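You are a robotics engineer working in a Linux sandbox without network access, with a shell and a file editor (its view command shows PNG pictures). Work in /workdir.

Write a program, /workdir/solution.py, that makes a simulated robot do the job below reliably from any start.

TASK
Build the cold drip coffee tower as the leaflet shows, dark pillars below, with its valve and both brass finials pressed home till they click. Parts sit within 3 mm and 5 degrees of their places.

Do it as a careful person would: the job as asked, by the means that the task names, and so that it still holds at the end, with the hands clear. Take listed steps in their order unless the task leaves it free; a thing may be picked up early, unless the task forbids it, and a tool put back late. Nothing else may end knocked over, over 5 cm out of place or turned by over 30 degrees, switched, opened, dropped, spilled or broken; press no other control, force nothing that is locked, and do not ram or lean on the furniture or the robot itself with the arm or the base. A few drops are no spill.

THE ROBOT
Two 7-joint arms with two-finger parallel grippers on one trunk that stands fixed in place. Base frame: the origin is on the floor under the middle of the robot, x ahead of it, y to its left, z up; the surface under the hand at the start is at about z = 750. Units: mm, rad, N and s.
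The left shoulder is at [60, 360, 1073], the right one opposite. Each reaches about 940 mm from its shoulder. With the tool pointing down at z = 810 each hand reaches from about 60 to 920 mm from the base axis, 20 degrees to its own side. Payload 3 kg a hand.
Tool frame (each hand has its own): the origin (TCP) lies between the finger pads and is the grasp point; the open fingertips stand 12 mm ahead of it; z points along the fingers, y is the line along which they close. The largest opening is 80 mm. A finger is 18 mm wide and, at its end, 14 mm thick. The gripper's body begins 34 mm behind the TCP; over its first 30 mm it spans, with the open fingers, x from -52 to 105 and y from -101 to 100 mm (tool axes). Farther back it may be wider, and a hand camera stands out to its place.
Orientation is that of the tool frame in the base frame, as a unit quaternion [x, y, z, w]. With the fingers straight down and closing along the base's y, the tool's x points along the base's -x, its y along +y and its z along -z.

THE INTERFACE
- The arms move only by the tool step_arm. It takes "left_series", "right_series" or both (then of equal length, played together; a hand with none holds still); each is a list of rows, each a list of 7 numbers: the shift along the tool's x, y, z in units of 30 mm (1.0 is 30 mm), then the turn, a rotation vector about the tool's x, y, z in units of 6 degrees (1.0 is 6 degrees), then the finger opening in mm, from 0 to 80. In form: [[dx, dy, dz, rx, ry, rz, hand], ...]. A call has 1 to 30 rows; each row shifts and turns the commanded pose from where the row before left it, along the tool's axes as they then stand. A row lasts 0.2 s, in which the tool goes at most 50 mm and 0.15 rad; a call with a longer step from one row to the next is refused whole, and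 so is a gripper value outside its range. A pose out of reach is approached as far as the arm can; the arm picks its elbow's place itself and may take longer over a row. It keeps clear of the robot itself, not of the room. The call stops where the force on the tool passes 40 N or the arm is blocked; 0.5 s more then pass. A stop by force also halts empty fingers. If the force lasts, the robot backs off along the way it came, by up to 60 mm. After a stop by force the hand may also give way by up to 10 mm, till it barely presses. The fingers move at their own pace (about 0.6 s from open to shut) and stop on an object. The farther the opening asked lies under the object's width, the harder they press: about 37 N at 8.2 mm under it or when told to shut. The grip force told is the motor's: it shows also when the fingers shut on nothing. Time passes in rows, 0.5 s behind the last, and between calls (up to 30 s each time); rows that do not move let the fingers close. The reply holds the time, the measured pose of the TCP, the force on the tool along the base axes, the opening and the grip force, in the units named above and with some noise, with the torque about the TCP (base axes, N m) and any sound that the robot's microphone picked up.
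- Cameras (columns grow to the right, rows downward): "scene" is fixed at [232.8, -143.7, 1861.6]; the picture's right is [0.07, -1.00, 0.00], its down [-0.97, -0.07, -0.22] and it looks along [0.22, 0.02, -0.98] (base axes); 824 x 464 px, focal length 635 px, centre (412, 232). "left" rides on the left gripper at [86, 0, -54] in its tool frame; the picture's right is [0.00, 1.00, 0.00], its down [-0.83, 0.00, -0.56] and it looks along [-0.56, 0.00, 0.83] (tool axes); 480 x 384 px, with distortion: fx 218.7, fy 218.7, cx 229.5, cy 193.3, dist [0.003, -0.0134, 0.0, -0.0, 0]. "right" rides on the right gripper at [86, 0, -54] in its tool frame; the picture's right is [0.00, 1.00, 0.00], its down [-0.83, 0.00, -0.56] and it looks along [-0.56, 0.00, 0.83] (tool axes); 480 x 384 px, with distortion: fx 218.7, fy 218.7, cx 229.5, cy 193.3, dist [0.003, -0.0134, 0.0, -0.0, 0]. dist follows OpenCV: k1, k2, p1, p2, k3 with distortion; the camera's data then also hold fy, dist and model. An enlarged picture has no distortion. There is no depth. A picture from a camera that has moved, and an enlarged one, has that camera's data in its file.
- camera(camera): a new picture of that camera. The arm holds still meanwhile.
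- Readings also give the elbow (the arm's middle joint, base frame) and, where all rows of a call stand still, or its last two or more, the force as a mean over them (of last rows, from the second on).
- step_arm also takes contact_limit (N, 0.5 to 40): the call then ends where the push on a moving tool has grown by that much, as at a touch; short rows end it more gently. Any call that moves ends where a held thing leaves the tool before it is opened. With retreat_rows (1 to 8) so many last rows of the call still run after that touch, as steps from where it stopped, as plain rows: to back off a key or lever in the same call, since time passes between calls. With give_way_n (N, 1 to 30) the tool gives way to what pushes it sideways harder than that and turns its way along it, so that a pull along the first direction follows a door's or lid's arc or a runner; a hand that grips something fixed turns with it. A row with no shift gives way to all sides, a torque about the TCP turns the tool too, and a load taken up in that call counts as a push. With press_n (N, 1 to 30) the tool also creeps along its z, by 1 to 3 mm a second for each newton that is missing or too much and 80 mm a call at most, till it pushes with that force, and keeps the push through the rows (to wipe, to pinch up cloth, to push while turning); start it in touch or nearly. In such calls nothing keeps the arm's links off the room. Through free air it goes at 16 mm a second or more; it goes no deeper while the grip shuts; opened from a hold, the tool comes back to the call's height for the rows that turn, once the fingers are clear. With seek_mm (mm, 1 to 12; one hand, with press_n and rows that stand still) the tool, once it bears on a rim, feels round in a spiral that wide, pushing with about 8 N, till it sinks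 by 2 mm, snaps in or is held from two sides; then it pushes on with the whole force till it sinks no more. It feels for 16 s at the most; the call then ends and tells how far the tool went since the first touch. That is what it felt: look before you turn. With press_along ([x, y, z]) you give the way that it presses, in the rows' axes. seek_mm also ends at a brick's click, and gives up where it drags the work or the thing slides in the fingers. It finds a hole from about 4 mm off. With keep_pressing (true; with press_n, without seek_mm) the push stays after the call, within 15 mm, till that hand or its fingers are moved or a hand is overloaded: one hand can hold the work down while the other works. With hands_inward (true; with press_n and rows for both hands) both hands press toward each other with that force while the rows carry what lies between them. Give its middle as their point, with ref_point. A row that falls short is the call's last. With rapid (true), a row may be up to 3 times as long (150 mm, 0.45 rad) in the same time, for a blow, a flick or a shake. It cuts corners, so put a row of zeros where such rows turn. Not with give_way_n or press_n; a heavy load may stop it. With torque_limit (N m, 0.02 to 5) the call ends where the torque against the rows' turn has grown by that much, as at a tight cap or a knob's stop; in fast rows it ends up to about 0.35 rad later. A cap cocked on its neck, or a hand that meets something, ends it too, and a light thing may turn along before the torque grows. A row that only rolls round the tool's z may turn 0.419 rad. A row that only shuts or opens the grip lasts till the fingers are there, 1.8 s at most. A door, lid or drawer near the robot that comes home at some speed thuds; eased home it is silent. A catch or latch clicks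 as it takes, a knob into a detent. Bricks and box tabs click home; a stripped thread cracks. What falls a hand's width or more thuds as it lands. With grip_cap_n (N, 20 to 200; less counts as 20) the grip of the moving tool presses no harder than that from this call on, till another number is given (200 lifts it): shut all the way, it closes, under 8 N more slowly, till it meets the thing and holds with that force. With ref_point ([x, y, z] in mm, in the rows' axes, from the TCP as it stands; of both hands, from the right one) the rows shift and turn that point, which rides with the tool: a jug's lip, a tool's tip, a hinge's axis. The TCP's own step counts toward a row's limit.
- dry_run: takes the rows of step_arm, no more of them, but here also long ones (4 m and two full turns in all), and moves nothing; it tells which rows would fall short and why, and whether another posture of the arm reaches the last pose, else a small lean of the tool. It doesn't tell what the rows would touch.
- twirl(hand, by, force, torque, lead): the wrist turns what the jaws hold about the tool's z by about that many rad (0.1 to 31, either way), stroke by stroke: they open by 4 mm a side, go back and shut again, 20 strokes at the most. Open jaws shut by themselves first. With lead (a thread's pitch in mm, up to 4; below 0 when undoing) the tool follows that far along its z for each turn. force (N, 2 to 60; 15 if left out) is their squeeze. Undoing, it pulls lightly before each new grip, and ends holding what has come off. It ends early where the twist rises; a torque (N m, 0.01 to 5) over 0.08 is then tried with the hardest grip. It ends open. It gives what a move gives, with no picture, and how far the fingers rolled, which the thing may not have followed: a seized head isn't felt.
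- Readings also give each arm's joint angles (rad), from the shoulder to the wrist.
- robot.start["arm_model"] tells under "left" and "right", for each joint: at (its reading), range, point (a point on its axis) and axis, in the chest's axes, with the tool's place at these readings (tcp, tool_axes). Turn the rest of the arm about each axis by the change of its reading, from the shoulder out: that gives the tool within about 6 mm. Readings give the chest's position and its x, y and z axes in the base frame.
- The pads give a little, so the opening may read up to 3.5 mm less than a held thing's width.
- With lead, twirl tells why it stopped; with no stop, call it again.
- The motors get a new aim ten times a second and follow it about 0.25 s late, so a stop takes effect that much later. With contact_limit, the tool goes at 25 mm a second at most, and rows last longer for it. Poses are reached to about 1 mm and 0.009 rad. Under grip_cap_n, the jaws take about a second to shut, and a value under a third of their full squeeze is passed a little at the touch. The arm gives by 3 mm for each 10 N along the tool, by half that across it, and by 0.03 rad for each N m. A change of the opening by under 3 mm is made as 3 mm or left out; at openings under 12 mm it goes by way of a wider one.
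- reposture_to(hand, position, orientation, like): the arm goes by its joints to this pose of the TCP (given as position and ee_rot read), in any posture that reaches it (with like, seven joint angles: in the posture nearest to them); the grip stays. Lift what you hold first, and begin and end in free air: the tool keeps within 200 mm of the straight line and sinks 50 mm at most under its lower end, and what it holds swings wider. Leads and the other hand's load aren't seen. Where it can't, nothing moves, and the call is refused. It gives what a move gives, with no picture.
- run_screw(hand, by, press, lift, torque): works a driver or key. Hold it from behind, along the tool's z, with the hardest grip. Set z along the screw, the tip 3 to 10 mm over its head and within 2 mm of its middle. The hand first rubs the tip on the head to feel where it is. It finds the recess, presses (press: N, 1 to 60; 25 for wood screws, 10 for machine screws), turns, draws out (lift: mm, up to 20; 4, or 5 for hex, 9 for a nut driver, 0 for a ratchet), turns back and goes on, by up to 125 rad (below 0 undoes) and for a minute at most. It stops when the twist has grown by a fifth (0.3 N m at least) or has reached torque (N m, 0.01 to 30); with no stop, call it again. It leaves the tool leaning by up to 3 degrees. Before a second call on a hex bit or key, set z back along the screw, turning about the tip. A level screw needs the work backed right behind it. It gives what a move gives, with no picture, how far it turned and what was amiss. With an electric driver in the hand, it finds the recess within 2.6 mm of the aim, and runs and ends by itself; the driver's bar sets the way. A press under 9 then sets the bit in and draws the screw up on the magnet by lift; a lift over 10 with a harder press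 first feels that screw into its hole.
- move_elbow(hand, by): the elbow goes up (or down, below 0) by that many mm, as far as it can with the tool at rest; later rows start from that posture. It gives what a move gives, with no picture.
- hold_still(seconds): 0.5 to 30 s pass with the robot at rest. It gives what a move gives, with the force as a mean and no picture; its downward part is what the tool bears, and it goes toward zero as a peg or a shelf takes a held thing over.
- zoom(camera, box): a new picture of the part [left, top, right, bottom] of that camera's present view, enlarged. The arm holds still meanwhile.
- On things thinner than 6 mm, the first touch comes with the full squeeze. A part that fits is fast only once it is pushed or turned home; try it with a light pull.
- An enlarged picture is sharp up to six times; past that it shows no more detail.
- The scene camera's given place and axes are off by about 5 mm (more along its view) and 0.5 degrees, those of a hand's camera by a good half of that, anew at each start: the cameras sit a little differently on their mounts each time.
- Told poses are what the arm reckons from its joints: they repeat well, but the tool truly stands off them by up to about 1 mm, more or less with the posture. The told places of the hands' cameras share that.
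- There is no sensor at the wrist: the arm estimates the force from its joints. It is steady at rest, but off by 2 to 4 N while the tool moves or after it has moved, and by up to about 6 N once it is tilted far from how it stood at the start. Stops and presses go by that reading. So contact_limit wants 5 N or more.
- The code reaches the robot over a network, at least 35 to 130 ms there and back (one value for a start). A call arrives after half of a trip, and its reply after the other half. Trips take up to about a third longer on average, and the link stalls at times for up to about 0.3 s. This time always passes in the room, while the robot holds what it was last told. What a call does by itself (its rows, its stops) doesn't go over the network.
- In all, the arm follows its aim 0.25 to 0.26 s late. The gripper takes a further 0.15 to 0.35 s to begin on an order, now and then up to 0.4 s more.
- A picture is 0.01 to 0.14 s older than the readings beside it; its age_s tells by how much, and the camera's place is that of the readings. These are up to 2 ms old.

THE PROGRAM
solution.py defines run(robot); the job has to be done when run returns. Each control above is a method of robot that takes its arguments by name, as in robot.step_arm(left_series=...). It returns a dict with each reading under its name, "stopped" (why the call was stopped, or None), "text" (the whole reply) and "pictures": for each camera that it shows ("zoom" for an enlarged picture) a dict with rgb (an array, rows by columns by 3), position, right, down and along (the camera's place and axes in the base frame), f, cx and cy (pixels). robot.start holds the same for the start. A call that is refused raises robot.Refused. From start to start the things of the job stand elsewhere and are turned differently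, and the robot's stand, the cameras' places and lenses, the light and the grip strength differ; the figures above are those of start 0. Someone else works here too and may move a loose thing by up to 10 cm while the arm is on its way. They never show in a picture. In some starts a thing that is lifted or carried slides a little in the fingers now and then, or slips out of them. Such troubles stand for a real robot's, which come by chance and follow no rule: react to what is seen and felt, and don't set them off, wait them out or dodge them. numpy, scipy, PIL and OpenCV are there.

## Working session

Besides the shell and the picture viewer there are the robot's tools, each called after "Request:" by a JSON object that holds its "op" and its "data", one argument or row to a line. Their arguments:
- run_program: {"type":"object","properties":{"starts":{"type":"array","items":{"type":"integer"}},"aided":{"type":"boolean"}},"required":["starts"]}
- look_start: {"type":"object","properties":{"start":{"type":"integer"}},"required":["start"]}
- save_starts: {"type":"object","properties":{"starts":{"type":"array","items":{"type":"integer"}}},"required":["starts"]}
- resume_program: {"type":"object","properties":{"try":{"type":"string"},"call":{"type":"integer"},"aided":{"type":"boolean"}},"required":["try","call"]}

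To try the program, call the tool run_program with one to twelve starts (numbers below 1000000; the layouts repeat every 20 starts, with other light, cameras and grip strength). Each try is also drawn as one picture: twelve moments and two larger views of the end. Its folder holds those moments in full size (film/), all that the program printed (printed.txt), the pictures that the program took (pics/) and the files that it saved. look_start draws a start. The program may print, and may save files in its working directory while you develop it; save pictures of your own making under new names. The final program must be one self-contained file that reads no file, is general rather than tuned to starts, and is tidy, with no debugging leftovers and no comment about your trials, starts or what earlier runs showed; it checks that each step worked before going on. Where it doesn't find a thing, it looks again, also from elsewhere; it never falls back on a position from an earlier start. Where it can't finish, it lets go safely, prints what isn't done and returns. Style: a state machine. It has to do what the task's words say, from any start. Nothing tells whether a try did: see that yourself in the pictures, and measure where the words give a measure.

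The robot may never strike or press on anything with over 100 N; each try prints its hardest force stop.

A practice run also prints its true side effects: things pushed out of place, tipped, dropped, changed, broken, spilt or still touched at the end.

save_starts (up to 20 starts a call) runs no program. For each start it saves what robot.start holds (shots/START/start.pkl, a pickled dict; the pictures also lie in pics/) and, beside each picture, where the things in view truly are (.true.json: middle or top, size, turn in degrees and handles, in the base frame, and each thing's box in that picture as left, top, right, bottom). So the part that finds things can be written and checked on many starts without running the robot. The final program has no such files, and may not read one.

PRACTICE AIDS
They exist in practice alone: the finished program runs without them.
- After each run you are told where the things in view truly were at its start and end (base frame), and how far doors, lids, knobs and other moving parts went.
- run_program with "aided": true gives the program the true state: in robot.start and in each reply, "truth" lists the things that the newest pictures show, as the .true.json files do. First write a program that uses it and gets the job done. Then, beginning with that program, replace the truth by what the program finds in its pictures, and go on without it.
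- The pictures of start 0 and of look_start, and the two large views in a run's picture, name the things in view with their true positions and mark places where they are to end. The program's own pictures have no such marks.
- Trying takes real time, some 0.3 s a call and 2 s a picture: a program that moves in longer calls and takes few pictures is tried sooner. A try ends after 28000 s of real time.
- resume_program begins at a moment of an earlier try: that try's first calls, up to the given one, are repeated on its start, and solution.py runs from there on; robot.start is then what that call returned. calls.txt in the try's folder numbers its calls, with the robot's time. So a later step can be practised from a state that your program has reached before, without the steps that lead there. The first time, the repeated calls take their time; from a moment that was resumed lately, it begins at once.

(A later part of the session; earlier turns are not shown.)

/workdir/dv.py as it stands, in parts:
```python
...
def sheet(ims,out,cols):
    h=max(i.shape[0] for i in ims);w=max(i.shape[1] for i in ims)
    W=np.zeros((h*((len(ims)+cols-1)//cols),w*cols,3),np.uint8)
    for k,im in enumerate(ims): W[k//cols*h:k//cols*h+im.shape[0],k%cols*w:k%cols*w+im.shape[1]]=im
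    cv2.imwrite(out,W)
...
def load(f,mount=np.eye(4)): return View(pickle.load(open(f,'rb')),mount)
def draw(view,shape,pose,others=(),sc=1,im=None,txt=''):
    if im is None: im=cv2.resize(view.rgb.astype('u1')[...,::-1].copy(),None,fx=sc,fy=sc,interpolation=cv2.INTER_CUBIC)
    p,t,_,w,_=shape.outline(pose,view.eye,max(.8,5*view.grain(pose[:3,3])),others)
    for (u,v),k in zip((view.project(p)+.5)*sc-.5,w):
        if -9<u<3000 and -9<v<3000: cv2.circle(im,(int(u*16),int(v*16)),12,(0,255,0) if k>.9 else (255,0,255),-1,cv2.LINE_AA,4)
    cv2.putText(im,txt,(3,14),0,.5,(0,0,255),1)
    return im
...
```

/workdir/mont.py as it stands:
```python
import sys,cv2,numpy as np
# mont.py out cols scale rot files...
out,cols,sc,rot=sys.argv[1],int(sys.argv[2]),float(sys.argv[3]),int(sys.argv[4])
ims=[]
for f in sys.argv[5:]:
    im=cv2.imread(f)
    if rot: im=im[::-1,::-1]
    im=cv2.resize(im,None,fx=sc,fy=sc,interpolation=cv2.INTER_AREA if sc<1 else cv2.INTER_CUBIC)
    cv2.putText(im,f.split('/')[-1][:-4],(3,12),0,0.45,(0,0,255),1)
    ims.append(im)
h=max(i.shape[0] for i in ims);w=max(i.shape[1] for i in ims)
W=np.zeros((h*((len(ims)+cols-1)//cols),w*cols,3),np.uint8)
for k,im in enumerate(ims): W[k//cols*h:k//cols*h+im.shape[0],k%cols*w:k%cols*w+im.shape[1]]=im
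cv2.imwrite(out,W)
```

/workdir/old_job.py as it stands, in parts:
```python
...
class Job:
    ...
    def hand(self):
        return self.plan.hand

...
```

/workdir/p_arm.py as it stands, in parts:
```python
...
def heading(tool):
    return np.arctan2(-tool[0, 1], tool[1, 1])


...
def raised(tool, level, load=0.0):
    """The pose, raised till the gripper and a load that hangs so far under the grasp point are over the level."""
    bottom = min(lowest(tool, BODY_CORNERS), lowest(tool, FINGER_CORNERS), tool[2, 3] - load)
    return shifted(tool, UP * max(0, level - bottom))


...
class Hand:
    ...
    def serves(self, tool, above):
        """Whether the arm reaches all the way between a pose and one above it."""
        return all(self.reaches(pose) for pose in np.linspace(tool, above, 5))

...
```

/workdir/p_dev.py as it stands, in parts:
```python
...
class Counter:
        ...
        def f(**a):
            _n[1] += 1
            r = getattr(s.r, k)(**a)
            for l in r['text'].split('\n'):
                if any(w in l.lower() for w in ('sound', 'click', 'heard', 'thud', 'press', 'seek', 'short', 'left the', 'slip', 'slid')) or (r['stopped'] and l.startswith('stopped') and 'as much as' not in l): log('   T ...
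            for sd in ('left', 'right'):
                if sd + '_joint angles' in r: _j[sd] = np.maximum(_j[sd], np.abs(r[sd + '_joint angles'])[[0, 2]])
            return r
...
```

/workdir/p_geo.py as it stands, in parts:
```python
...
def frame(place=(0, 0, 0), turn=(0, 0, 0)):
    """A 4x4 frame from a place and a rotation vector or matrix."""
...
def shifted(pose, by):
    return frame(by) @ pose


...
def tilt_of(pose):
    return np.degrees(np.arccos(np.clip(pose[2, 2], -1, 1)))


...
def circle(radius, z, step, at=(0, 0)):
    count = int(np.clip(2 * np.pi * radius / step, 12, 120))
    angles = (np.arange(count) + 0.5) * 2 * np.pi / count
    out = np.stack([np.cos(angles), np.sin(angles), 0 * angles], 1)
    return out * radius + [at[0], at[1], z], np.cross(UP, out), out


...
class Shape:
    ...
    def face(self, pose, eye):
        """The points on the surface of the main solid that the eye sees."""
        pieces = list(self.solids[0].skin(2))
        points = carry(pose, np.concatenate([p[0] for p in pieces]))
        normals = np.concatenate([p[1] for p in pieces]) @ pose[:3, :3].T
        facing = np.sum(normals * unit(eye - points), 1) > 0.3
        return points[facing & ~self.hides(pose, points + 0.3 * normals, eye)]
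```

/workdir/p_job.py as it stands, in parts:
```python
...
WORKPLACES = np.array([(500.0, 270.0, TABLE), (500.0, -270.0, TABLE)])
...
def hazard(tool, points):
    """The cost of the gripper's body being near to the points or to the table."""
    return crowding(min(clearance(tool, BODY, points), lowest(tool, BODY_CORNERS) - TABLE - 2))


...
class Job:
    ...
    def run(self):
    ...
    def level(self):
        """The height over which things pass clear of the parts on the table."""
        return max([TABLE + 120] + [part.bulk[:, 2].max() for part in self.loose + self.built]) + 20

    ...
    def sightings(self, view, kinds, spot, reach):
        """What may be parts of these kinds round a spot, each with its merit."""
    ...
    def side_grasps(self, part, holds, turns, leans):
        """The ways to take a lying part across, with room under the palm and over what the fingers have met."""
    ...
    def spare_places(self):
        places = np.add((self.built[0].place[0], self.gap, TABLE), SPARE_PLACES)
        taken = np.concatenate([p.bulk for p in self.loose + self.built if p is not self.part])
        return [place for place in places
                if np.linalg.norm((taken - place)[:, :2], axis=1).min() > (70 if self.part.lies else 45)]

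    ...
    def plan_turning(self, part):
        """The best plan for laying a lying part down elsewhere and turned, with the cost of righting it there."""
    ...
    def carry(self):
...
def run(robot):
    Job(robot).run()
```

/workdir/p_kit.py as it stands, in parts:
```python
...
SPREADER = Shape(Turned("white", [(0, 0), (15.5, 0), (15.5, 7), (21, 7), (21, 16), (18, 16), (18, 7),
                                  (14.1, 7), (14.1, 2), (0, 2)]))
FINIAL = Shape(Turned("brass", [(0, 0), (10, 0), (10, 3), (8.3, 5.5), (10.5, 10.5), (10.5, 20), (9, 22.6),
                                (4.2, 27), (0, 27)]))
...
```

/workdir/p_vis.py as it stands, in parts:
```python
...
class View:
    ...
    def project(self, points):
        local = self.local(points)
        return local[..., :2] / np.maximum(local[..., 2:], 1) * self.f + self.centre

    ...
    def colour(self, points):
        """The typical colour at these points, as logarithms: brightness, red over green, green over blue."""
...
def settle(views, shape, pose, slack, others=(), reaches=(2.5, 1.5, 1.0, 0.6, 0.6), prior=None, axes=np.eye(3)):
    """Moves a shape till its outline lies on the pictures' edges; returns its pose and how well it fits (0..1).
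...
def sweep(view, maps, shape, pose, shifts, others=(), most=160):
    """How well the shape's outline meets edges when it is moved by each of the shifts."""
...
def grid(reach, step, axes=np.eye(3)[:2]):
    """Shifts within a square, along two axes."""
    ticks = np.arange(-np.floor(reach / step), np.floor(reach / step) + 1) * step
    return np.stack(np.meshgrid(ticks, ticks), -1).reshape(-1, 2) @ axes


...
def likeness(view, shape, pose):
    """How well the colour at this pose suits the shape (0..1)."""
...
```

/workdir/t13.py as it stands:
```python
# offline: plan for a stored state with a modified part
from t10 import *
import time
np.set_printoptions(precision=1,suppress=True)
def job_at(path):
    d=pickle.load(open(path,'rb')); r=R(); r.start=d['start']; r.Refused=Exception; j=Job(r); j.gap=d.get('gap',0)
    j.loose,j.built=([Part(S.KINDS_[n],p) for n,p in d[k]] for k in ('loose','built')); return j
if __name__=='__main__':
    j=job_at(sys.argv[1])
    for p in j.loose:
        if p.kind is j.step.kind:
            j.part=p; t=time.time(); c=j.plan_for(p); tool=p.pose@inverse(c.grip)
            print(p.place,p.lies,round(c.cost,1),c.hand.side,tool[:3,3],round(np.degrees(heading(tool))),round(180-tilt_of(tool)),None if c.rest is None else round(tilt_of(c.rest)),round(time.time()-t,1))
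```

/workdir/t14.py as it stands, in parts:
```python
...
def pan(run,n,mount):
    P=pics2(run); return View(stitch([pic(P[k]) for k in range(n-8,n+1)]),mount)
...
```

```bash
cd /workdir && ls runs/037_start41/st5*.pkl | tr '\n' ' '; grep -E '^\[(50[2-9]|52[6-9]|53[01])\]' runs/037_start41/log.txt | cut -c1-130; cat > t18.py <<'E'
from t13 import *
j=job_at('runs/037_start41/st510.pkl')
p=[p for p in j.loose if p.kind is finial][0]; j.part=p
print(p.pose, j.spare_places(), [(q.kind.name,q.place) for q in j.loose])
near=np.concatenate([q.bulk for q in j.loose+j.built if q is not p]); lv=j.level()
for c,t in j.side_grasps(p,[FINIAL.length/2],[0,90,180,270],[0,15,30]):
    print(round(c,1),round(np.degrees(heading(t))),round(180-tilt_of(t)),[h.serves(t,raised(t,lv,21)) for h in j.hands],round(hazard(t,near),1))
c=j.plan_turning(p); print(c and (c.cost,c.hand.side,c.tool,c.rest))
E
python t18.py
```

```text
runs/037_start41/st502.pkl runs/037_start41/st510.pkl runs/037_start41/st518.pkl runs/037_start41/st527.pkl runs/037_start41/st536.pkl runs/037_start41/st544.pkl runs/037_start41/st552.pkl runs/037_start41/st560.pkl runs/037_start41/st568.pkl runs/037_start41/st576.pkl runs/037_start41/st584.pkl runs/037_start41/st592.pkl [502] check 0.94 [-0.25  0.46 -0.77] 0.86
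[502] joints [0.58 0.86] [0.24 0.05]
[504]  near valve 0.96 [-21.33 -14.33  -0.38] 0.00 53.96
[505] hover 0.88 [ -5.22 -11.07  -0.38] 0.88 88.00
[505] == finial left -32.64 58.00 -0.00 cost 70.28 [ 495.57 -166.58  969.57]
[505] room finial [(65, 'finial')]
[508] hover 0.79 [-0.08  0.9  -1.23] 0.79 87.97
[509] SETBACK a move was stopped (stopped in row 4 (left hand): the force on the tool changed by as much as was asked; the command
[526] SETBACK a move was stopped (stopped in row 4 (right hand): the force on the tool changed by as much as was asked; the comman
[527] joints [0.79 0.99] [0.49 0.75]
[530]  near valve 0.93 [ 34.02 -26.31   7.29] 0.10 16.27
[531] hover 0.87 [ 0.78 -1.04 -0.53] 0.87 87.80
[531] == finial left -32.71 58.00 -0.00 cost 10.52 [ 495.59 -166.58  969.59]
[[  0.    0.5   0.8 331.7]
 [ -0.    0.8  -0.5 253.4]
 [ -1.   -0.    0.  762.2]
 [  0.    0.    0.    1. ]] [] [('valve', array([279. , 170. , 770.1])), ('tank cover', array([ 339. , -492.8,  754. ])), ('water tank', array([360.6, -94.6, 750. ])), ('finial', array([331.7, 253.4, 762.2]))]
0.0 -33 0 [False, True] 38.7
0.3 -33 15 [True, True] 58.0
0.5 -33 30 [True, True] 67.7
0.0 57 0 [False, True] 3.5
0.3 57 15 [False, False] 0.0
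0.5 57 30 [True, False] 0.0
0.0 147 0 [False, True] 38.7
0.3 147 15 [False, False] 0.0
0.5 147 30 [False, False] 0.0
0.0 -123 0 [False, True] 0.0
0.3 -123 15 [False, True] 0.0
0.5 -123 30 [False, True] 0.0
None
```

```bash
cd /workdir && grep -B14 -A3 'room water tank' runs/037_start41/log.txt | cut -c1-170; grep -B8 -A8 'does not rest' runs/037_start47/log.txt | cut -c1-170
```

```text
[263] both 0.81 [ 0.26 -0.06 -0.  ] 0.81 [ 0.58 -0.2   0.08] 1.51
[265] low 0.79 [ 0.11 -0.05  0.46] err [ 0.2  -0.11 -1.14]
[266] width 40.90 42 [ 0.5  0.6 -1.3]
[269] held 0.90 [ 0.81 -0.24  0.08] [-0.26  0.33 -0.07] 40.90
[270] board 0.87 [-0.32 -0.17 -0.45] 0.01
[271] guide 0.78 [ 0.54  0.05 -0.  ] [ 0.83  0.69 -0.  ]
[275]  rim [0. 0.] [ 0.3   0.4  34.51] [ 1.6  1.4 -1.9] 
[276]  at 3 [-0.2   0.2   2.21] [ 0.1  0.6 -0.8] 
[277]  at -3 [ 0.83  0.2  -0.49] [0.3 0.7 4.6] 
[281] check 0.91 [ 0.38 -0.19 -0.21] 0.45
[281] joints [0.17 0.38] [0.47 0.32]
[283]  near water tank 0.88 [-0.13  0.14 -0.63] 0.88 0.13
[284] hover 0.72 [  3.23 -48.55 -14.23] 0.10 92.86
[284] == drip spreader right -102.02 10.00 -0.00 cost 300.30 [ 510.75 -104.69  933.66]
[284] room water tank [(295, 'drip spreader'), (235, 'water tank')]
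[286] hover 0.96 [-0.03 -0.32  0.31] 0.96 0.16
[286] == water tank right -0.00 0.00 0.00
[289] hover 0.95 [-0.09  0.23  0.13] 0.95 0.16
[80]   found carafe 0.85 [ 542.25 -155.04  754.  ]
[80]   found water tank 0.85 [ 530.04 -359.11  754.  ]
[80]   found drip spreader 0.83 [421.56 228.63 754.  ]
[80] joints [0.25 0.33] [0.31 0.36]
[82]  near brew cylinder 0.91 [ 0.04  1.44 -0.06] 0.91 0.15
[83] hover 0.96 [ 0.02  1.32 -0.44] 0.96 0.08
[83] == carafe right 0.00 0.00 -0.00
[86] hover 0.64 [-31.69  -7.58  -0.92] 0.44 20.44
[86] SETBACK the carafe does not rest as it seemed to
[87] joints [0.07 0.3 ] [0.48 0.07]
[89]  near drip catcher 1.00 [-0.74  1.85 -0.07] 1.00 0.00
[90]  near brew cylinder 0.93 [ 0.03  0.34 -0.16] 0.93 0.17
[91] hover 0.98 [ 2.43 -0.33  0.98] 0.52 0.15
[91] == carafe right -15.00 0.00 -0.00
[94] hover 0.98 [-0.04  0.2   0.11] 0.98 0.19
[96] both 0.96 [ 0.09  0.07 -0.08] 0.97 [ 0.09  0.08 -0.08] 0.15
[98] low 0.95 [0.09 0.05 0.  ] err [-0.05 -0.15 -0.54]
```

```bash
cd /workdir && grep -E 'found|SETBACK' runs/037_start41/log.txt | head -24 | cut -c1-110; sed -n '/^\[289\]/,/^\[330\]/p' runs/037_start41/log.txt | grep -E 'hover|==|SETB|found|room' | cut -c1-130; ls runs/037_start41/pan*; python mont.py v/a.png 2 0.55 0 $(ls runs/037_start41/pan*.jpg | sed -n 2,3p); python mont.py v/b.png 3 1 1 runs/037_start41/o284.jpg runs/037_start47/o086.jpg runs/037_start41/o504.jpg
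```

```text
[11]   found foot 0.86 [513.44 -99.56 750.  ]
[58]   found deck 0.93 [380.78 277.02 761.  ]
[58]   found deck 0.93 [465.35 276.82 761.  ]
[58]   found pale pillar 0.93 [402.74  95.94 754.  ]
[58]   found dark pillar 0.92 [469.31  95.7  754.  ]
[58]   found pale pillar 0.92 [402.67 160.45 754.  ]
[58]   found dark pillar 0.90 [469.34 160.28 754.  ]
[58]   found drip catcher 0.88 [ 328.05 -288.19  754.  ]
[58]   found tank cover 0.87 [ 339.05 -491.89  754.  ]
[58]   found water tank 0.84 [ 443.02 -487.37  754.  ]
[58]   found valve 0.83 [328.6  164.03 754.  ]
[58]   found carafe 0.82 [ 432.31 -284.48  754.  ]
[58]   found finial 0.81 [314.56 326.73 754.  ]
[58]   found finial 0.80 [314.28 264.79 754.  ]
[58]   found coffee filter 0.79 [ 333.63 -388.35  754.  ]
[58]   found brew cylinder 0.77 [ 437.73 -383.33  754.  ]
[80]   found finial 0.94 [315.44 328.1  754.  ]
[80]   found drip catcher 0.94 [ 328.21 -289.08  754.  ]
[80]   found deck 0.93 [380.78 277.02 761.  ]
[80]   found deck 0.93 [465.35 276.82 761.  ]
[80]   found pale pillar 0.93 [402.74  95.94 754.  ]
[80]   found finial 0.92 [315.51 265.33 754.  ]
[80]   found dark pillar 0.92 [469.31  95.7  754.  ]
[80]   found pale pillar 0.92 [402.67 160.45 754.  ]
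[289] hover 0.95 [-0.09  0.23  0.13] 0.95 0.16
[304] hover 0.17 [18.44 -4.09  0.02] 0.17 92.93
[305] SETBACK the drip spreader is not where it was
[337]   found drip spreader 0.82 [327.56  99.09 754.  ]
[342] hover 0.76 [ 0.63  3.21 -0.1 ] 0.76 0.04
[342] == drip spreader left 45.00 0.00 0.00
[345] hover 0.79 [-0.59 -0.33  0.05] 0.79 0.08
[369] hover 0.90 [-1.04 -0.13 -0.11] 0.90 0.32
[369] == pale pillar left 30.00 0.00 -0.00
[372] hover 0.92 [-0.06  0.95 -0.14] 0.92 0.27
[395] hover 0.89 [ 0.68 -0.43 -0.09] 0.89 0.35
[395] == pale pillar left -0.00 0.00 -0.00
[398] hover 0.93 [-0.4   0.43 -0.09] 0.93 0.37
[420] hover 0.95 [-0.61  0.81 -0.09] 0.95 0.05
[420] == deck left -0.15 0.00 -8.43
[423] hover 0.97 [-0.26  0.42  0.09] 0.97 0.17
[448] hover 0.81 [-1.56 -0.47 -0.7 ] 0.81 0.08
[448] == finial right -30.00 0.00 -0.00
[452] hover 0.95 [-0.22  0.41 -0.33] 0.95 0.08
[463] SETBACK test drop
[474]   found finial 0.93 [336.97 263.47 763.84]
[476] hover 0.88 [ 8.32  7.94 -0.67] 0.88 0.16
[476] == finial left 0.00 20.00 0.00 cost 9.01 [520.75 -43.65 973.64]
[479] hover 0.94 [-1.17  0.46 -0.48] 0.94 0.20
[505] hover 0.88 [ -5.22 -11.07  -0.38] 0.88 88.00
[505] == finial left -32.64 58.00 -0.00 cost 70.28 [ 495.57 -166.58  969.57]
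[505] room finial [(65, 'finial')]
[508] hover 0.79 [-0.08  0.9  -1.23] 0.79 87.97
[509] SETBACK a move was stopped (stopped in row 4 (left hand): the force on the tool changed by as much as was asked; the command
[513] hover 0.91 [ 0.06 -0.76 -0.16] 0.91 87.95
[513] == finial left -32.50 58.00 -0.00 cost 71.22 [ 495.58 -166.58  969.58]
[513] room finial [(66, 'finial')]
[516] hover 0.84 [ 0.3   0.91 -0.61] 0.84 87.90
[517] SETBACK a move was stopped (stopped in row 4 (left hand): the force on the tool changed by as much as was asked; the command
[521] hover 0.92 [-0.37 -0.91 -0.11] 0.92 87.89
[521] == finial right -32.41 58.00 -0.00 cost 65.81 [ 495.58 -166.58  969.58]
[521] room finial [(61, 'finial')]
[525] hover 0.89 [-0.16  0.66 -0.41] 0.89 87.84
[526] SETBACK a move was stopped (stopped in row 4 (right hand): the force on the tool changed by as much as was asked; the comman
[531] hover 0.87 [ 0.78 -1.04 -0.53] 0.87 87.80
[531] == finial left -32.71 58.00 -0.00 cost 10.52 [ 495.59 -166.58  969.59]
[534] hover 0.89 [ 0.2   0.93 -0.03] 0.89 87.77
[535] SETBACK a move was stopped (stopped in row 4 (left hand): the force on the tool changed by as much as was asked; the command
[539] hover 0.92 [-1.33 -0.16 -0.41] 0.92 87.73
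[539] == finial right -32.16 58.00 -0.00 cost 12.86 [ 495.6  -166.58  969.6 ]
[542] hover 0.91 [0.49 0.01 0.53] 0.91 87.68
[543] SETBACK a move was stopped (stopped in row 4 (right hand): the force on the tool changed by as much as was asked; the comman
[547] hover 0.88 [ 0.7  -1.02 -0.54] 0.88 87.65
[547] == finial left -32.64 58.00 -0.00 cost 16.52 [ 495.61 -166.58  969.61]
[550] hover 0.88 [0.35 1.44 0.04] 0.88 87.61
[551] SETBACK a move was stopped (stopped in row 4 (left hand): the force on the tool passed its limit at 40 N (the readings are f
[555] hover 0.93 [-1.61 -0.61 -0.34] 0.93 87.58
[555] == finial right -32.26 58.00 -0.00 cost 18.86 [ 495.62 -166.58  969.62]
[558] hover 0.92 [0.66 0.28 0.57] 0.92 87.53
[559] SETBACK a move was stopped (stopped in row 4 (right hand): the force on the tool changed by as much as was asked; the comman
[563] hover 0.89 [ 1.91 -0.62 -0.38] 0.89 87.50
[563] == finial left -32.75 58.00 -0.00 cost 22.51 [ 495.63 -166.58  969.62]
[566] hover 0.88 [-1.2   0.86 -0.14] 0.88 87.47
[567] SETBACK a move was stopped (stopped in row 4 (left hand): the force on the tool passed its limit at 40 N (the readings are f
[571] hover 0.92 [-1.12  0.08 -0.37] 0.92 87.43
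[571] == finial right -32.16 58.00 -0.00 cost 24.86 [ 495.64 -166.58  969.63]
[574] hover 0.92 [ 0.35 -0.48  0.73] 0.92 87.39
[575] SETBACK a move was stopped (stopped in row 4 (right hand): the force on the tool changed by as much as was asked; the comman
[579] hover 0.89 [ 1.04 -1.07 -0.46] 0.89 87.36
[579] == finial left -32.66 58.00 -0.00 cost 28.51 [ 495.66 -166.58  969.64]
[582] hover 0.86 [-0.1   1.52  0.05] 0.86 87.34
[583] SETBACK a move was stopped (stopped in row 4 (left hand): the force on the tool changed by as much as was asked; the command
[587] hover 0.94 [-1.5  -0.2  -0.32] 0.94 87.31
[587] == finial right -32.20 58.00 -0.00 cost 30.86 [ 495.68 -166.58  969.64]
[587] room finial [(26, 'finial')]
[590] hover 0.93 [ 0.49 -0.29  0.94] 0.93 87.27
[591] SETBACK a move was stopped (stopped in row 4 (right hand): the force on the tool changed by as much as was asked; the comman
[595] hover 0.88 [ 1.01 -0.54 -0.43] 0.88 87.24
[595] == finial left -32.58 58.00 -0.00 cost 34.51 [ 495.7  -166.58  969.65]
[595] room finial [(30, 'finial')]
[598] hover 0.87 [-0.02  0.98  0.05] 0.87 87.19
[599] SETBACK a move was stopped (stopped in row 4 (left hand): the force on the tool changed by as much as was asked; the command
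[603] hover 0.94 [-1.21 -0.5  -0.33] 0.94 87.17
[603] == finial right -32.17 58.00 -0.00 cost 36.85 [ 495.72 -166.58  969.66]
[603] room finial [(32, 'finial')]
[606] hover 0.91 [0.6  0.07 0.48] 0.91 87.12
[607] SETBACK a move was stopped (stopped in row 4 (right hand): the force on the tool changed by as much as was asked; the comman
[611] hover 0.93 [ 0.36 -1.34 -0.33] 0.93 87.09
[611] == finial left -32.46 58.00 -0.00 cost 40.51 [ 495.75 -166.58  969.66]
[611] room finial [(36, 'finial')]
[614] hover 0.88 [ 0.06  1.23 -0.11] 0.88 87.05
[615] SETBACK a move was stopped (stopped in row 4 (left hand): the force on the tool passed its limit at 40 N (the readings are f
[619] hover 0.92 [-0.49 -0.53 -0.06] 0.92 87.03
[619] == finial right -32.39 58.00 -0.00 cost 42.85 [ 495.77 -166.58  969.67]
[619] room finial [(38, 'finial')]
[623] hover 0.94 [-0.18  0.92  0.7 ] 0.94 86.99
[624] SETBACK a move was stopped (stopped in row 5 (right hand): the force on the tool changed by as much as was asked; the comman
[629] hover 0.93 [ 0.2  -0.76 -0.15] 0.93 86.98
[629] == finial left -32.42 58.00 -0.00 cost 46.51 [ 495.78 -166.58  969.67]
[629] room finial [(42, 'finial')]
[632] hover 0.91 [0.59 0.71 0.01] 0.91 86.93
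[633] SETBACK a move was stopped (stopped in row 4 (left hand): the force on the tool passed its limit at 40 N (the readings are f
[637] hover 0.93 [-0.54 -0.91 -0.08] 0.93 86.91
[637] == finial left -32.53 46.00 -0.00 cost 39.16 [ 495.7  -166.58  969.69]
[637] room finial [(34, 'finial')]
[640] hover 0.94 [-0.72  1.46  1.08] 0.94 86.93
[641] SETBACK a move was stopped (stopped in row 3 (left hand): the force on the tool passed its limit at 40 N (the readings are f
[645] hover 0.93 [ 0.73 -1.37 -0.2 ] 0.93 86.92
[645] == finial left -32.37 46.00 -0.00 cost 41.36 [ 495.7  -166.58  969.69]
[645] room finial [(36, 'finial')]
[648] hover 0.94 [-0.54  1.46  0.77] 0.94 86.93
[649] SETBACK a move was stopped (stopped in row 4 (left hand): the force on the tool changed by as much as was asked; the command
[654] hover 0.94 [-0.37 -0.53 -0.31] 0.94 86.94
[654] == finial left -32.24 34.00 -0.00 cost 68.45 [ 496.24 -166.58  969.66]
[654] room finial [(63, 'finial')]
[658] hover 0.94 [0.47 0.36 0.36] 0.94 86.90
[659] SETBACK a move was stopped (stopped in row 2 (left hand): the force on the tool changed by as much as was asked; the command
[663] hover 0.91 [ 0.32 -1.4  -0.25] 0.91 86.89
[663] == finial left -32.54 34.00 -0.00 cost 75.08 [ 496.25 -166.58  969.66]
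[663] room finial [(70, 'finial')]
[666] hover 0.94 [-0.68  1.5   0.21] 0.94 86.86
[667] SETBACK a move was stopped (stopped in row 2 (left hand): the force on the tool changed by as much as was asked; the command
[672] hover 0.94 [-0.19 -0.54 -0.25] 0.94 86.86
[672] == finial right -32.20 40.00 -0.00 cost 113.91 [ 495.9  -166.58  969.68]
[672] room finial [(109, 'finial')]
[675] hover 0.96 [-0.05  0.54  0.28] 0.96 86.82
[676] SETBACK a move was stopped (stopped in row 3 (right hand): the force on the tool changed by as much as was asked; the comman
runs/037_start41/pan011.jpg
runs/037_start41/pan047.jpg
runs/037_start41/pan058.jpg
runs/037_start41/pan069.jpg
runs/037_start41/pan080.jpg
runs/037_start41/pan091.jpg
runs/037_start41/pan102.jpg
runs/037_start41/pan315.jpg
runs/037_start41/pan326.jpg
runs/037_start41/pan337.jpg
runs/037_start41/pan474.jpg
```

View /workdir/v/a.png

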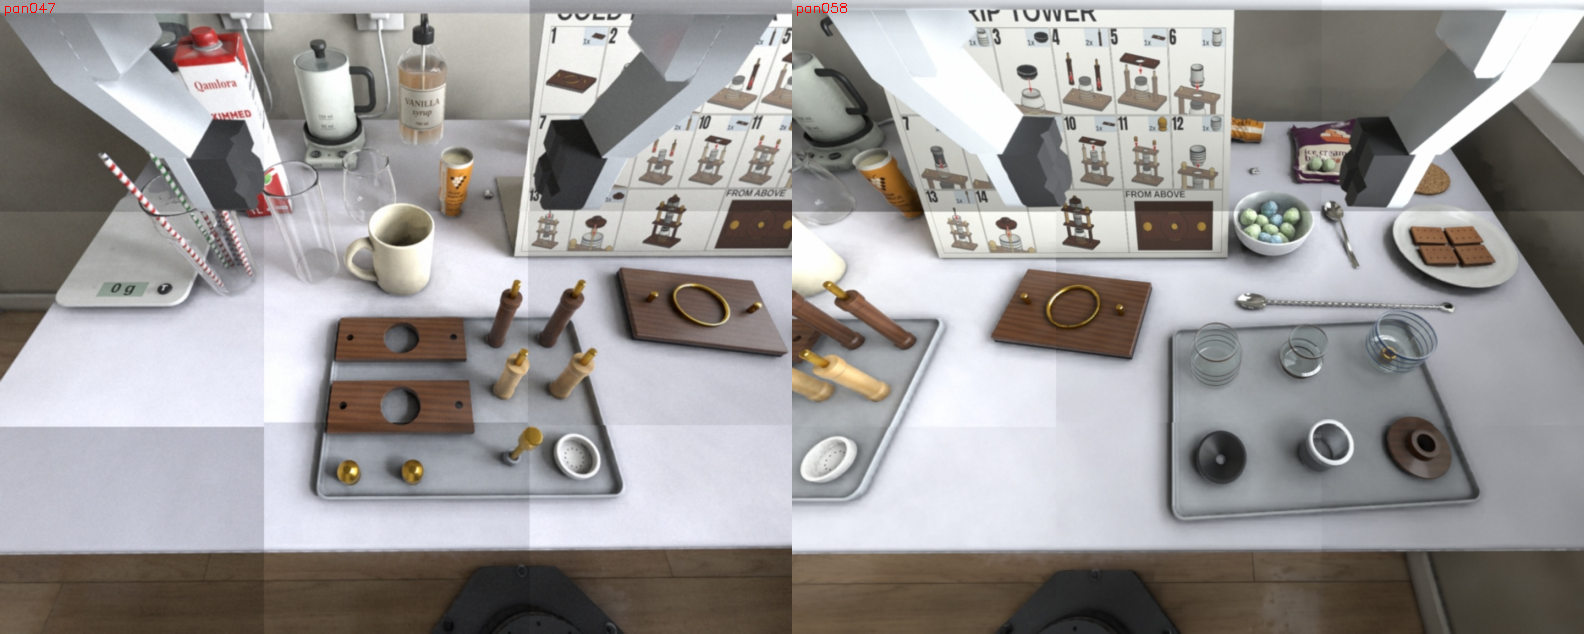

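View /workdir/v/b.png

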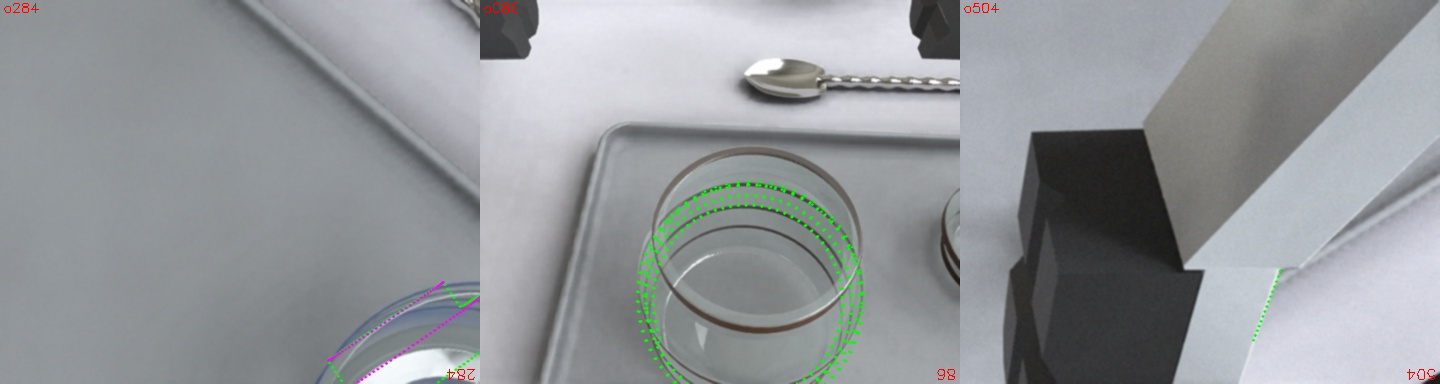

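```bash
cd /workdir && grep 'found drip spreader' runs/037_start41/log.txt; grep -E '^\[[0-9]+\] (left|right) ' runs/037_start41/log.txt; cat lp.py t14.py; for r in runs/03[4-7]_* runs/026*; do echo -n "$(basename $r):$(grep -m1 'found drip spreader' $r/log.txt | awk '{print $1 $5}') "; done
```

```text
[102]   found drip spreader 0.69 [ 455.35 -416.72  754.  ]
[337]   found drip spreader 0.82 [327.56  99.09 754.  ]
[23] left 6 0.86 [ 510.9  -104.97  750.8 ] [-2.71 -0.68 -0.71] [-0.07 -0.56  0.26]
[36] right 6 0.86 [ 510.76 -104.92  750.42] [-0.2  -1.44 -1.66] [-0.11  0.02 -0.24]
# load the pictures of a run by the dev call number
import json,glob,cv2,numpy as np,pickle
import solution as S
from solution import *
def pics(run):
    calls=[l.split() for l in open(run+'/calls.txt') if l[0].isdigit()]
    nums=[int(c[0]) for c in calls if c[3]=='zoom']
    fs=sorted(glob.glob(run+'/pics/*_zoom.json'),key=lambda f:int(f.split('/')[-1].split('_')[0]))
    assert len(fs)==len(nums),(len(fs),len(nums))
    return dict(zip(nums,fs))
def pic(f):
    d=json.load(open(f)); d['rgb']=cv2.imread(f[:-4]+'png')[...,::-1].copy(); return d
def draw(view,shape,pose,others=(),txt=''):
    im=view.rgb.astype('u1')[...,::-1].copy()
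    p,t,_,w,_=shape.outline(pose,view.eye,max(.8,5*view.grain(pose[:3,3])),others)
    for (u,v),k in zip(view.project(p),w):
        if -9<u<3000 and -9<v<3000: cv2.circle(im,(int(u*16),int(v*16)),12,(0,255,0) if k>.9 else (255,0,255),-1,cv2.LINE_AA,4)
    im=im[::-1,::-1].copy(); cv2.putText(im,txt,(3,14),0,.5,(0,0,255),1)
    return im
def sheet(ims,cols,out='v/a.png',sc=1):
    h=max(i.shape[0] for i in ims);w=max(i.shape[1] for i in ims)
    W=np.zeros((h*((len(ims)+cols-1)//cols),w*cols,3),np.uint8)
    for k,im in enumerate(ims): W[k//cols*h:k//cols*h+im.shape[0],k%cols*w:k%cols*w+im.shape[1]]=im
    cv2.imwrite(out,cv2.resize(W,None,fx=sc,fy=sc,interpolation=cv2.INTER_AREA))
from lp import *
from t13 import job_at
import sys
np.set_printoptions(precision=2,suppress=True)
def pics2(run):
    calls=[l.split() for l in open(run+'/calls.txt') if l[0].isdigit()]
    nums=[int(c[0]) for c in calls if c[3]=='zoom']
    fs=sorted(glob.glob(run+'/pics/*_zoom.json'),key=lambda f:int(f.split('/')[-1].split('_')[0]))
    return dict(zip(nums[-len(fs):],fs))
def pan(run,n,mount):
    P=pics2(run); return View(stitch([pic(P[k]) for k in range(n-8,n+1)]),mount)
if __name__=='__main__':
    run='runs/029_start25'; d=pickle.load(open(run+'/st406.pkl','rb')); j=job_at(run+'/st406.pkl')
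    t=[p for p in j.loose if p.kind is tank][0]; j.loose.remove(t); j.missed=[t]; ims=[]
    for n,spot in ((433,(560,-375,750)),(455,(560,-375,750)),(479,(450,-360,750)),(501,(450,-360,750))):
        v=pan(run,n,d['hands'][1][2])
        s=sorted(j.sightings(v,[tank],np.array(spot,float),160),key=lambda s:-s[0])[:3]
        for m,p in s: print(n,round(m,2),p.middle,round(tilt_of(p.pose)),round(likeness(v,TANK,p.pose),2),p.pose[:3,2])
        p=s[0][1]; im=draw(v,TANK,p.pose); u,w=(v.size-v.project(np.array([*spot[:2],785.]))).astype(int); ims.append(cv2.resize(im[w-120:w+120,u-120:u+120],None,fx=2,fy=2))
    sheet(ims,4)
034_start60:[58]0.88 034_start64:[58]0.80 034_start66:[58]0.89 034_start68:[58]0.78 034_start69:[58]0.88 034_start70:[58]0.90 034_start71:[58]0.75 034_start73:[80]0.72 034_start74:[58]0.92 034_start75:[80]0.79 034_start76:[80]0.78 034_start77:[58]0.76 035_start60:[58]0.88 035_start70:[58]0.92 035_start75:[58]0.76 036_start52:[52]0.93 036_start60:[58]0.90 036_start64:[102]0.64 036_start75:[80]0.80 037_start25:[80]0.89 037_start38:[58]0.80 037_start41:[102]0.69 037_start43:[58]0.81 037_start47:[80]0.83 037_start52:[52]0.94 026_start25:[58]0.87 026_start27:[58]0.86 026_start38:[58]0.82 026_start39:[78]0.88 026_start41:[102]0.61 026_start42:[56]0.89 026_start43:[80]0.82 026_start52:[52]0.93 
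```

```bash
cd /workdir && cat > t19.py <<'E'
from t14 import *
from multiprocessing import Pool
def col(view,shape,pose):
    bulk, middle = carry(pose, shape.bulk), carry(pose, shape.middle)
    ground = circle(np.linalg.norm((bulk - middle)[:, :2], axis=1).max() + 10, bulk[:, 2].min(), 3, middle)[0]
    return view.colour(shape.face(pose, view.eye)) - view.colour(ground)
def one(run):
    st=sorted(glob.glob(run+'/st*.pkl'))[1]; d=pickle.load(open(st,'rb')); j=job_at(st); j.loose=[]; out=[]; ims=[]
    pans=[int(f[-7:-4]) for f in sorted(glob.glob(run+'/pan*.jpg'))][1:]
    for k,n in enumerate([n for n in pans if n<110]):
        v=pan(run,n,d['hands'][k%2][2])
        s=sorted(j.sightings(v,[spreader],WORKPLACES[k%2],330),key=lambda s:-s[0])[:2]
        for m,p in s:
            l=likeness(v,SPREADER,p.pose); out.append(f'{run[5:]} {n} merit {m:.2f} fit {m/l:.2f} like {l:.2f} {p.place} {col(v,SPREADER,p.pose)}')
        if k==0 or n==102:
            p=s[0][1]; im=draw(v,SPREADER,p.pose); u,w=(v.size-v.project(p.middle)).astype(int); ims.append(cv2.resize(im[w-70:w+70,u-70:u+70],None,fx=2.5,fy=2.5))
    return out,ims
if __name__=='__main__':
    A=Pool(2).map(one,['runs/037_start41','runs/036_start64','runs/034_start73'])
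    for o,_ in A: print('\n'.join(l for l in o if float(l.split()[3])>.45))
    sheet(sum([a[1] for a in A],[]),5)
E
OMP_NUM_THREADS=1 python t19.py
```

```text
037_start41 47 merit 0.61 fit 0.61 like 1.00 [327.6  102.59 754.  ] [-0.15  0.02  0.05]
037_start41 47 merit 0.48 fit 0.48 like 1.00 [627.62  -8.03 754.  ] [-0.14  0.01  0.02]
037_start41 58 merit 0.61 fit 0.61 like 1.00 [ 432.03 -380.22  754.  ] [-0.17 -0.02  0.02]
037_start41 58 merit 0.57 fit 0.57 like 0.99 [ 342.19 -400.36  754.  ] [-0.23 -0.   -0.  ]
037_start41 69 merit 0.53 fit 0.53 like 1.00 [329.69 104.69 754.  ] [0.2  0.02 0.05]
037_start41 69 merit 0.48 fit 0.48 like 1.00 [836.69 383.27 754.  ] [ 0.   -0.02  0.06]
037_start41 80 merit 0.62 fit 0.62 like 1.00 [ 440.39 -487.12  754.  ] [-0.2  -0.    0.02]
037_start41 80 merit 0.58 fit 0.58 like 1.00 [ 434.57 -384.86  754.  ] [-0.16 -0.01  0.01]
037_start41 91 merit 0.53 fit 0.69 like 0.76 [327.89  98.38 754.  ] [-0.12  0.11  0.17]
037_start41 91 merit 0.47 fit 0.47 like 1.00 [646.03 -10.25 754.  ] [-0.07  0.    0.01]
037_start41 102 merit 0.69 fit 0.69 like 1.00 [ 455.35 -416.72  754.  ] [-0.08 -0.03  0.01]
037_start41 102 merit 0.58 fit 0.58 like 1.00 [ 433.12 -377.41  754.  ] [-0.2  -0.02  0.02]
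036_start64 47 merit 0.58 fit 0.58 like 1.00 [312.77 107.53 754.  ] [-0.1   0.01  0.04]
036_start64 47 merit 0.48 fit 0.48 like 1.00 [625.1   -7.71 754.  ] [-0.16  0.02  0.  ]
036_start64 58 merit 0.60 fit 0.60 like 1.00 [ 436.22 -349.29  754.  ] [-0.18 -0.01  0.02]
036_start64 58 merit 0.57 fit 0.57 like 1.00 [ 662.58 -225.51  754.  ] [ 0.02 -0.    0.  ]
036_start64 69 merit 0.52 fit 0.52 like 1.00 [313.33 106.3  754.  ] [0.3  0.02 0.04]
036_start64 80 merit 0.63 fit 0.64 like 0.98 [ 436.97 -454.71  754.  ] [-0.24  0.05  0.04]
036_start64 80 merit 0.60 fit 0.60 like 1.00 [ 337.74 -347.13  754.  ] [-0.06  0.02  0.01]
036_start64 91 merit 0.64 fit 0.75 like 0.86 [314.01 104.03 754.  ] [-0.17  0.11  0.13]
036_start64 91 merit 0.46 fit 0.46 like 1.00 [645.67  -7.04 754.  ] [-0.06 -0.    0.  ]
036_start64 102 merit 0.56 fit 0.57 like 0.99 [ 435.53 -345.22  754.  ] [-0.22 -0.01  0.01]
036_start64 102 merit 0.55 fit 0.55 like 1.00 [ 464.38 -483.9   754.  ] [-0.03 -0.01  0.03]
034_start73 47 merit 0.52 fit 0.52 like 1.00 [356.9  175.79 754.  ] [0.07 0.03 0.03]
034_start73 47 merit 0.48 fit 0.48 like 1.00 [670.28  50.23 754.  ] [-0.04  0.    0.02]
034_start73 58 merit 0.67 fit 0.67 like 1.00 [ 528.4  -301.95  754.  ] [-0.06 -0.02  0.01]
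034_start73 58 merit 0.64 fit 0.64 like 1.00 [ 407.39 -303.3   754.  ] [-0.15 -0.   -0.01]
034_start73 69 merit 0.72 fit 0.72 like 1.00 [358.89 174.29 754.  ] [0.27 0.02 0.03]
034_start73 80 merit 0.59 fit 0.59 like 1.00 [ 497.13 -397.78  754.  ] [-0.18 -0.    0.02]
034_start73 80 merit 0.59 fit 0.59 like 1.00 [ 532.86 -169.6   754.  ] [-0.08  0.    0.  ]
```

View /workdir/v/a.png

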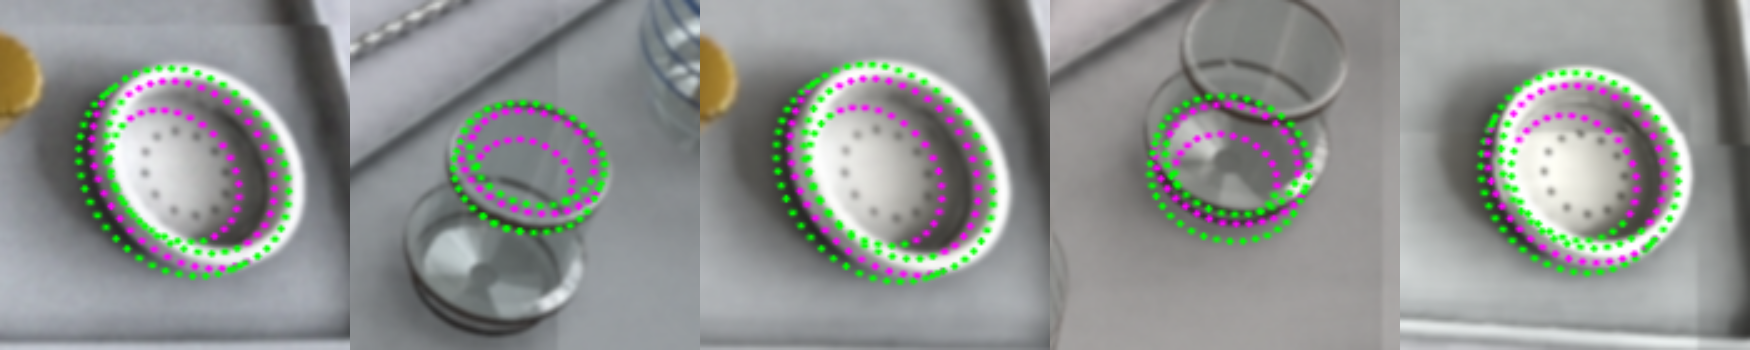

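```bash
cd /workdir && cat > t20.py <<'E'
from t14 import *
from multiprocessing import Pool
import time
def scan2(view, shape, stances, cells, cell, maps):
    shifts, peaks = grid(cell / 2, cell / 32), []
    for place in cells:
        poses = [shifted(stance, place) for stance in stances]
        scores = np.array([sweep(view, maps, shape, pose, shifts, most=100) for pose in poses])
        for _ in range(2):
            which, shift = np.unravel_index(scores.argmax(), scores.shape)
            peaks.append((scores[which, shift], shifted(poses[which], shifts[shift])))
            scores[:, np.linalg.norm(shifts - shifts[shift], axis=1) < 25] = 0
    tried = []
    for _, pose in sorted(peaks, key=lambda peak: -peak[0]):
        if len(tried) < 10 and all(np.linalg.norm(pose[:3, 3] - place) > 12 for place in tried):
            tried.append(pose[:3, 3])
            found, fit = settle([view], shape, pose, [9, 9, 4, 0, 0, 0.1], reaches=(4, 2.5, 1.5, 1.0, 1.0))
            if 0.4 < fit < 0.85:
                again = [settle([view], shape, shifted(found, by), [9, 9, 4, 0, 0, 0.1], reaches=(2, 1.5, 1.0, 1.0)) for by in circle(3, 0, 9)[0][::2]]
                found, fit = max([(found, fit), *again], key=itemgetter(1))
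            sight = carry(found, shape.middle) - view.eye
            yield fit * likeness(view, shape, found), shifted(found, sight * (pose - found)[2, 3] / sight[2])
scan1=S.scan
def one(run):
    st=sorted(glob.glob(run+'/st*.pkl'))[1]; d=pickle.load(open(st,'rb')); j=job_at(st); T=j.loose; j.loose=[]; out=[]
    if run.endswith('037_start41'): [p for p in T if p.kind is spreader][0].pose=frame((327,102,754))
    pans=[int(f[-7:-4]) for f in sorted(glob.glob(run+'/pan*.jpg'))][1:3]
    V=[pan(run,n,d['hands'][k][2]) for k,n in enumerate(pans)]
    for sc in (scan1,scan2):
        S.scan=sc; t=time.time()
        s=sum([list(j.sightings(v,{p.kind for p in T},WORKPLACES[k],330)) for k,v in enumerate(V)],[]); r={}
        for kind in {p.kind for p in T}:
            true=[p for p in T if p.kind is kind]
            tm=min(max([m for m,q in s if q.kind is kind and np.linalg.norm(q.place-p.place)<10],default=0) for p in true)
            fm=max([m for m,q in s if q.kind is kind and not any(map(q.clashes,T))],default=0)
            fa=max([m for m,q in s if q.kind is kind and all(np.linalg.norm(q.place-p.place)>=10 for p in true)],default=0)
            r[kind.name]=(tm,fm,fa)
        out.append((r,time.time()-t))
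    return out
if __name__=='__main__':
    runs=['runs/037_start41','runs/036_start64','runs/036_start75','runs/037_start25','runs/037_start47']+['runs/034_start%d'%k for k in (60,68,71,73,76,77,69)]
    A=Pool(2).map(one,runs,1)
    for k in A[0][0][0]:
        print(f'{k:14s}',' | '.join('true %s free-false %.2f any-false %.2f'%(np.sort([a[i][0][k][0] for a in A])[:3],max(a[i][0][k][1] for a in A),max(a[i][0][k][2] for a in A)) for i in (0,1)))
    print([np.mean([a[i][1] for a in A]) for i in (0,1)])
E
time OMP_NUM_THREADS=1 python t20.py
```

```text
brew cylinder  true [0.74 0.77 0.78] free-false 0.54 any-false 0.71 | true [0.74 0.77 0.78] free-false 0.54 any-false 0.71
deck           true [0.86 0.89 0.9 ] free-false 0.49 any-false 0.54 | true [0.86 0.89 0.9 ] free-false 0.52 any-false 0.54
water tank     true [0.74 0.74 0.74] free-false 0.38 any-false 0.54 | true [0.74 0.74 0.76] free-false 0.46 any-false 0.54
dark pillar    true [0.85 0.86 0.87] free-false 0.77 any-false 0.77 | true [0.85 0.86 0.87] free-false 0.77 any-false 0.77
finial         true [0.78 0.8  0.81] free-false 0.71 any-false 0.71 | true [0.78 0.8  0.81] free-false 0.77 any-false 0.77
drip catcher   true [0.61 0.85 0.86] free-false 0.23 any-false 0.23 | true [0.84 0.85 0.86] free-false 0.21 any-false 0.21
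coffee filter  true [0.69 0.75 0.76] free-false 0.53 any-false 0.61 | true [0.69 0.75 0.76] free-false 0.58 any-false 0.71
drip spreader  true [0.49 0.52 0.57] free-false 0.69 any-false 0.69 | true [0.65 0.75 0.76] free-false 0.69 any-false 0.69
pale pillar    true [0.86 0.86 0.87] free-false 0.84 any-false 0.84 | true [0.86 0.86 0.87] free-false 0.84 any-false 0.84
valve          true [0.82 0.83 0.83] free-false 0.22 any-false 0.64 | true [0.82 0.83 0.83] free-false 0.19 any-false 0.59
tank cover     true [0.8  0.81 0.84] free-false 0.58 any-false 0.58 | true [0.81 0.81 0.84] free-false 0.58 any-false 0.58
carafe         true [0.78 0.79 0.8 ] free-false 0.48 any-false 0.66 | true [0.78 0.79 0.8 ] free-false 0.50 any-false 0.68
[np.float64(43.406804740428925), np.float64(51.1696754693985)]
real	9m33.089s
user	18m44.816s
sys	0m9.511s
```

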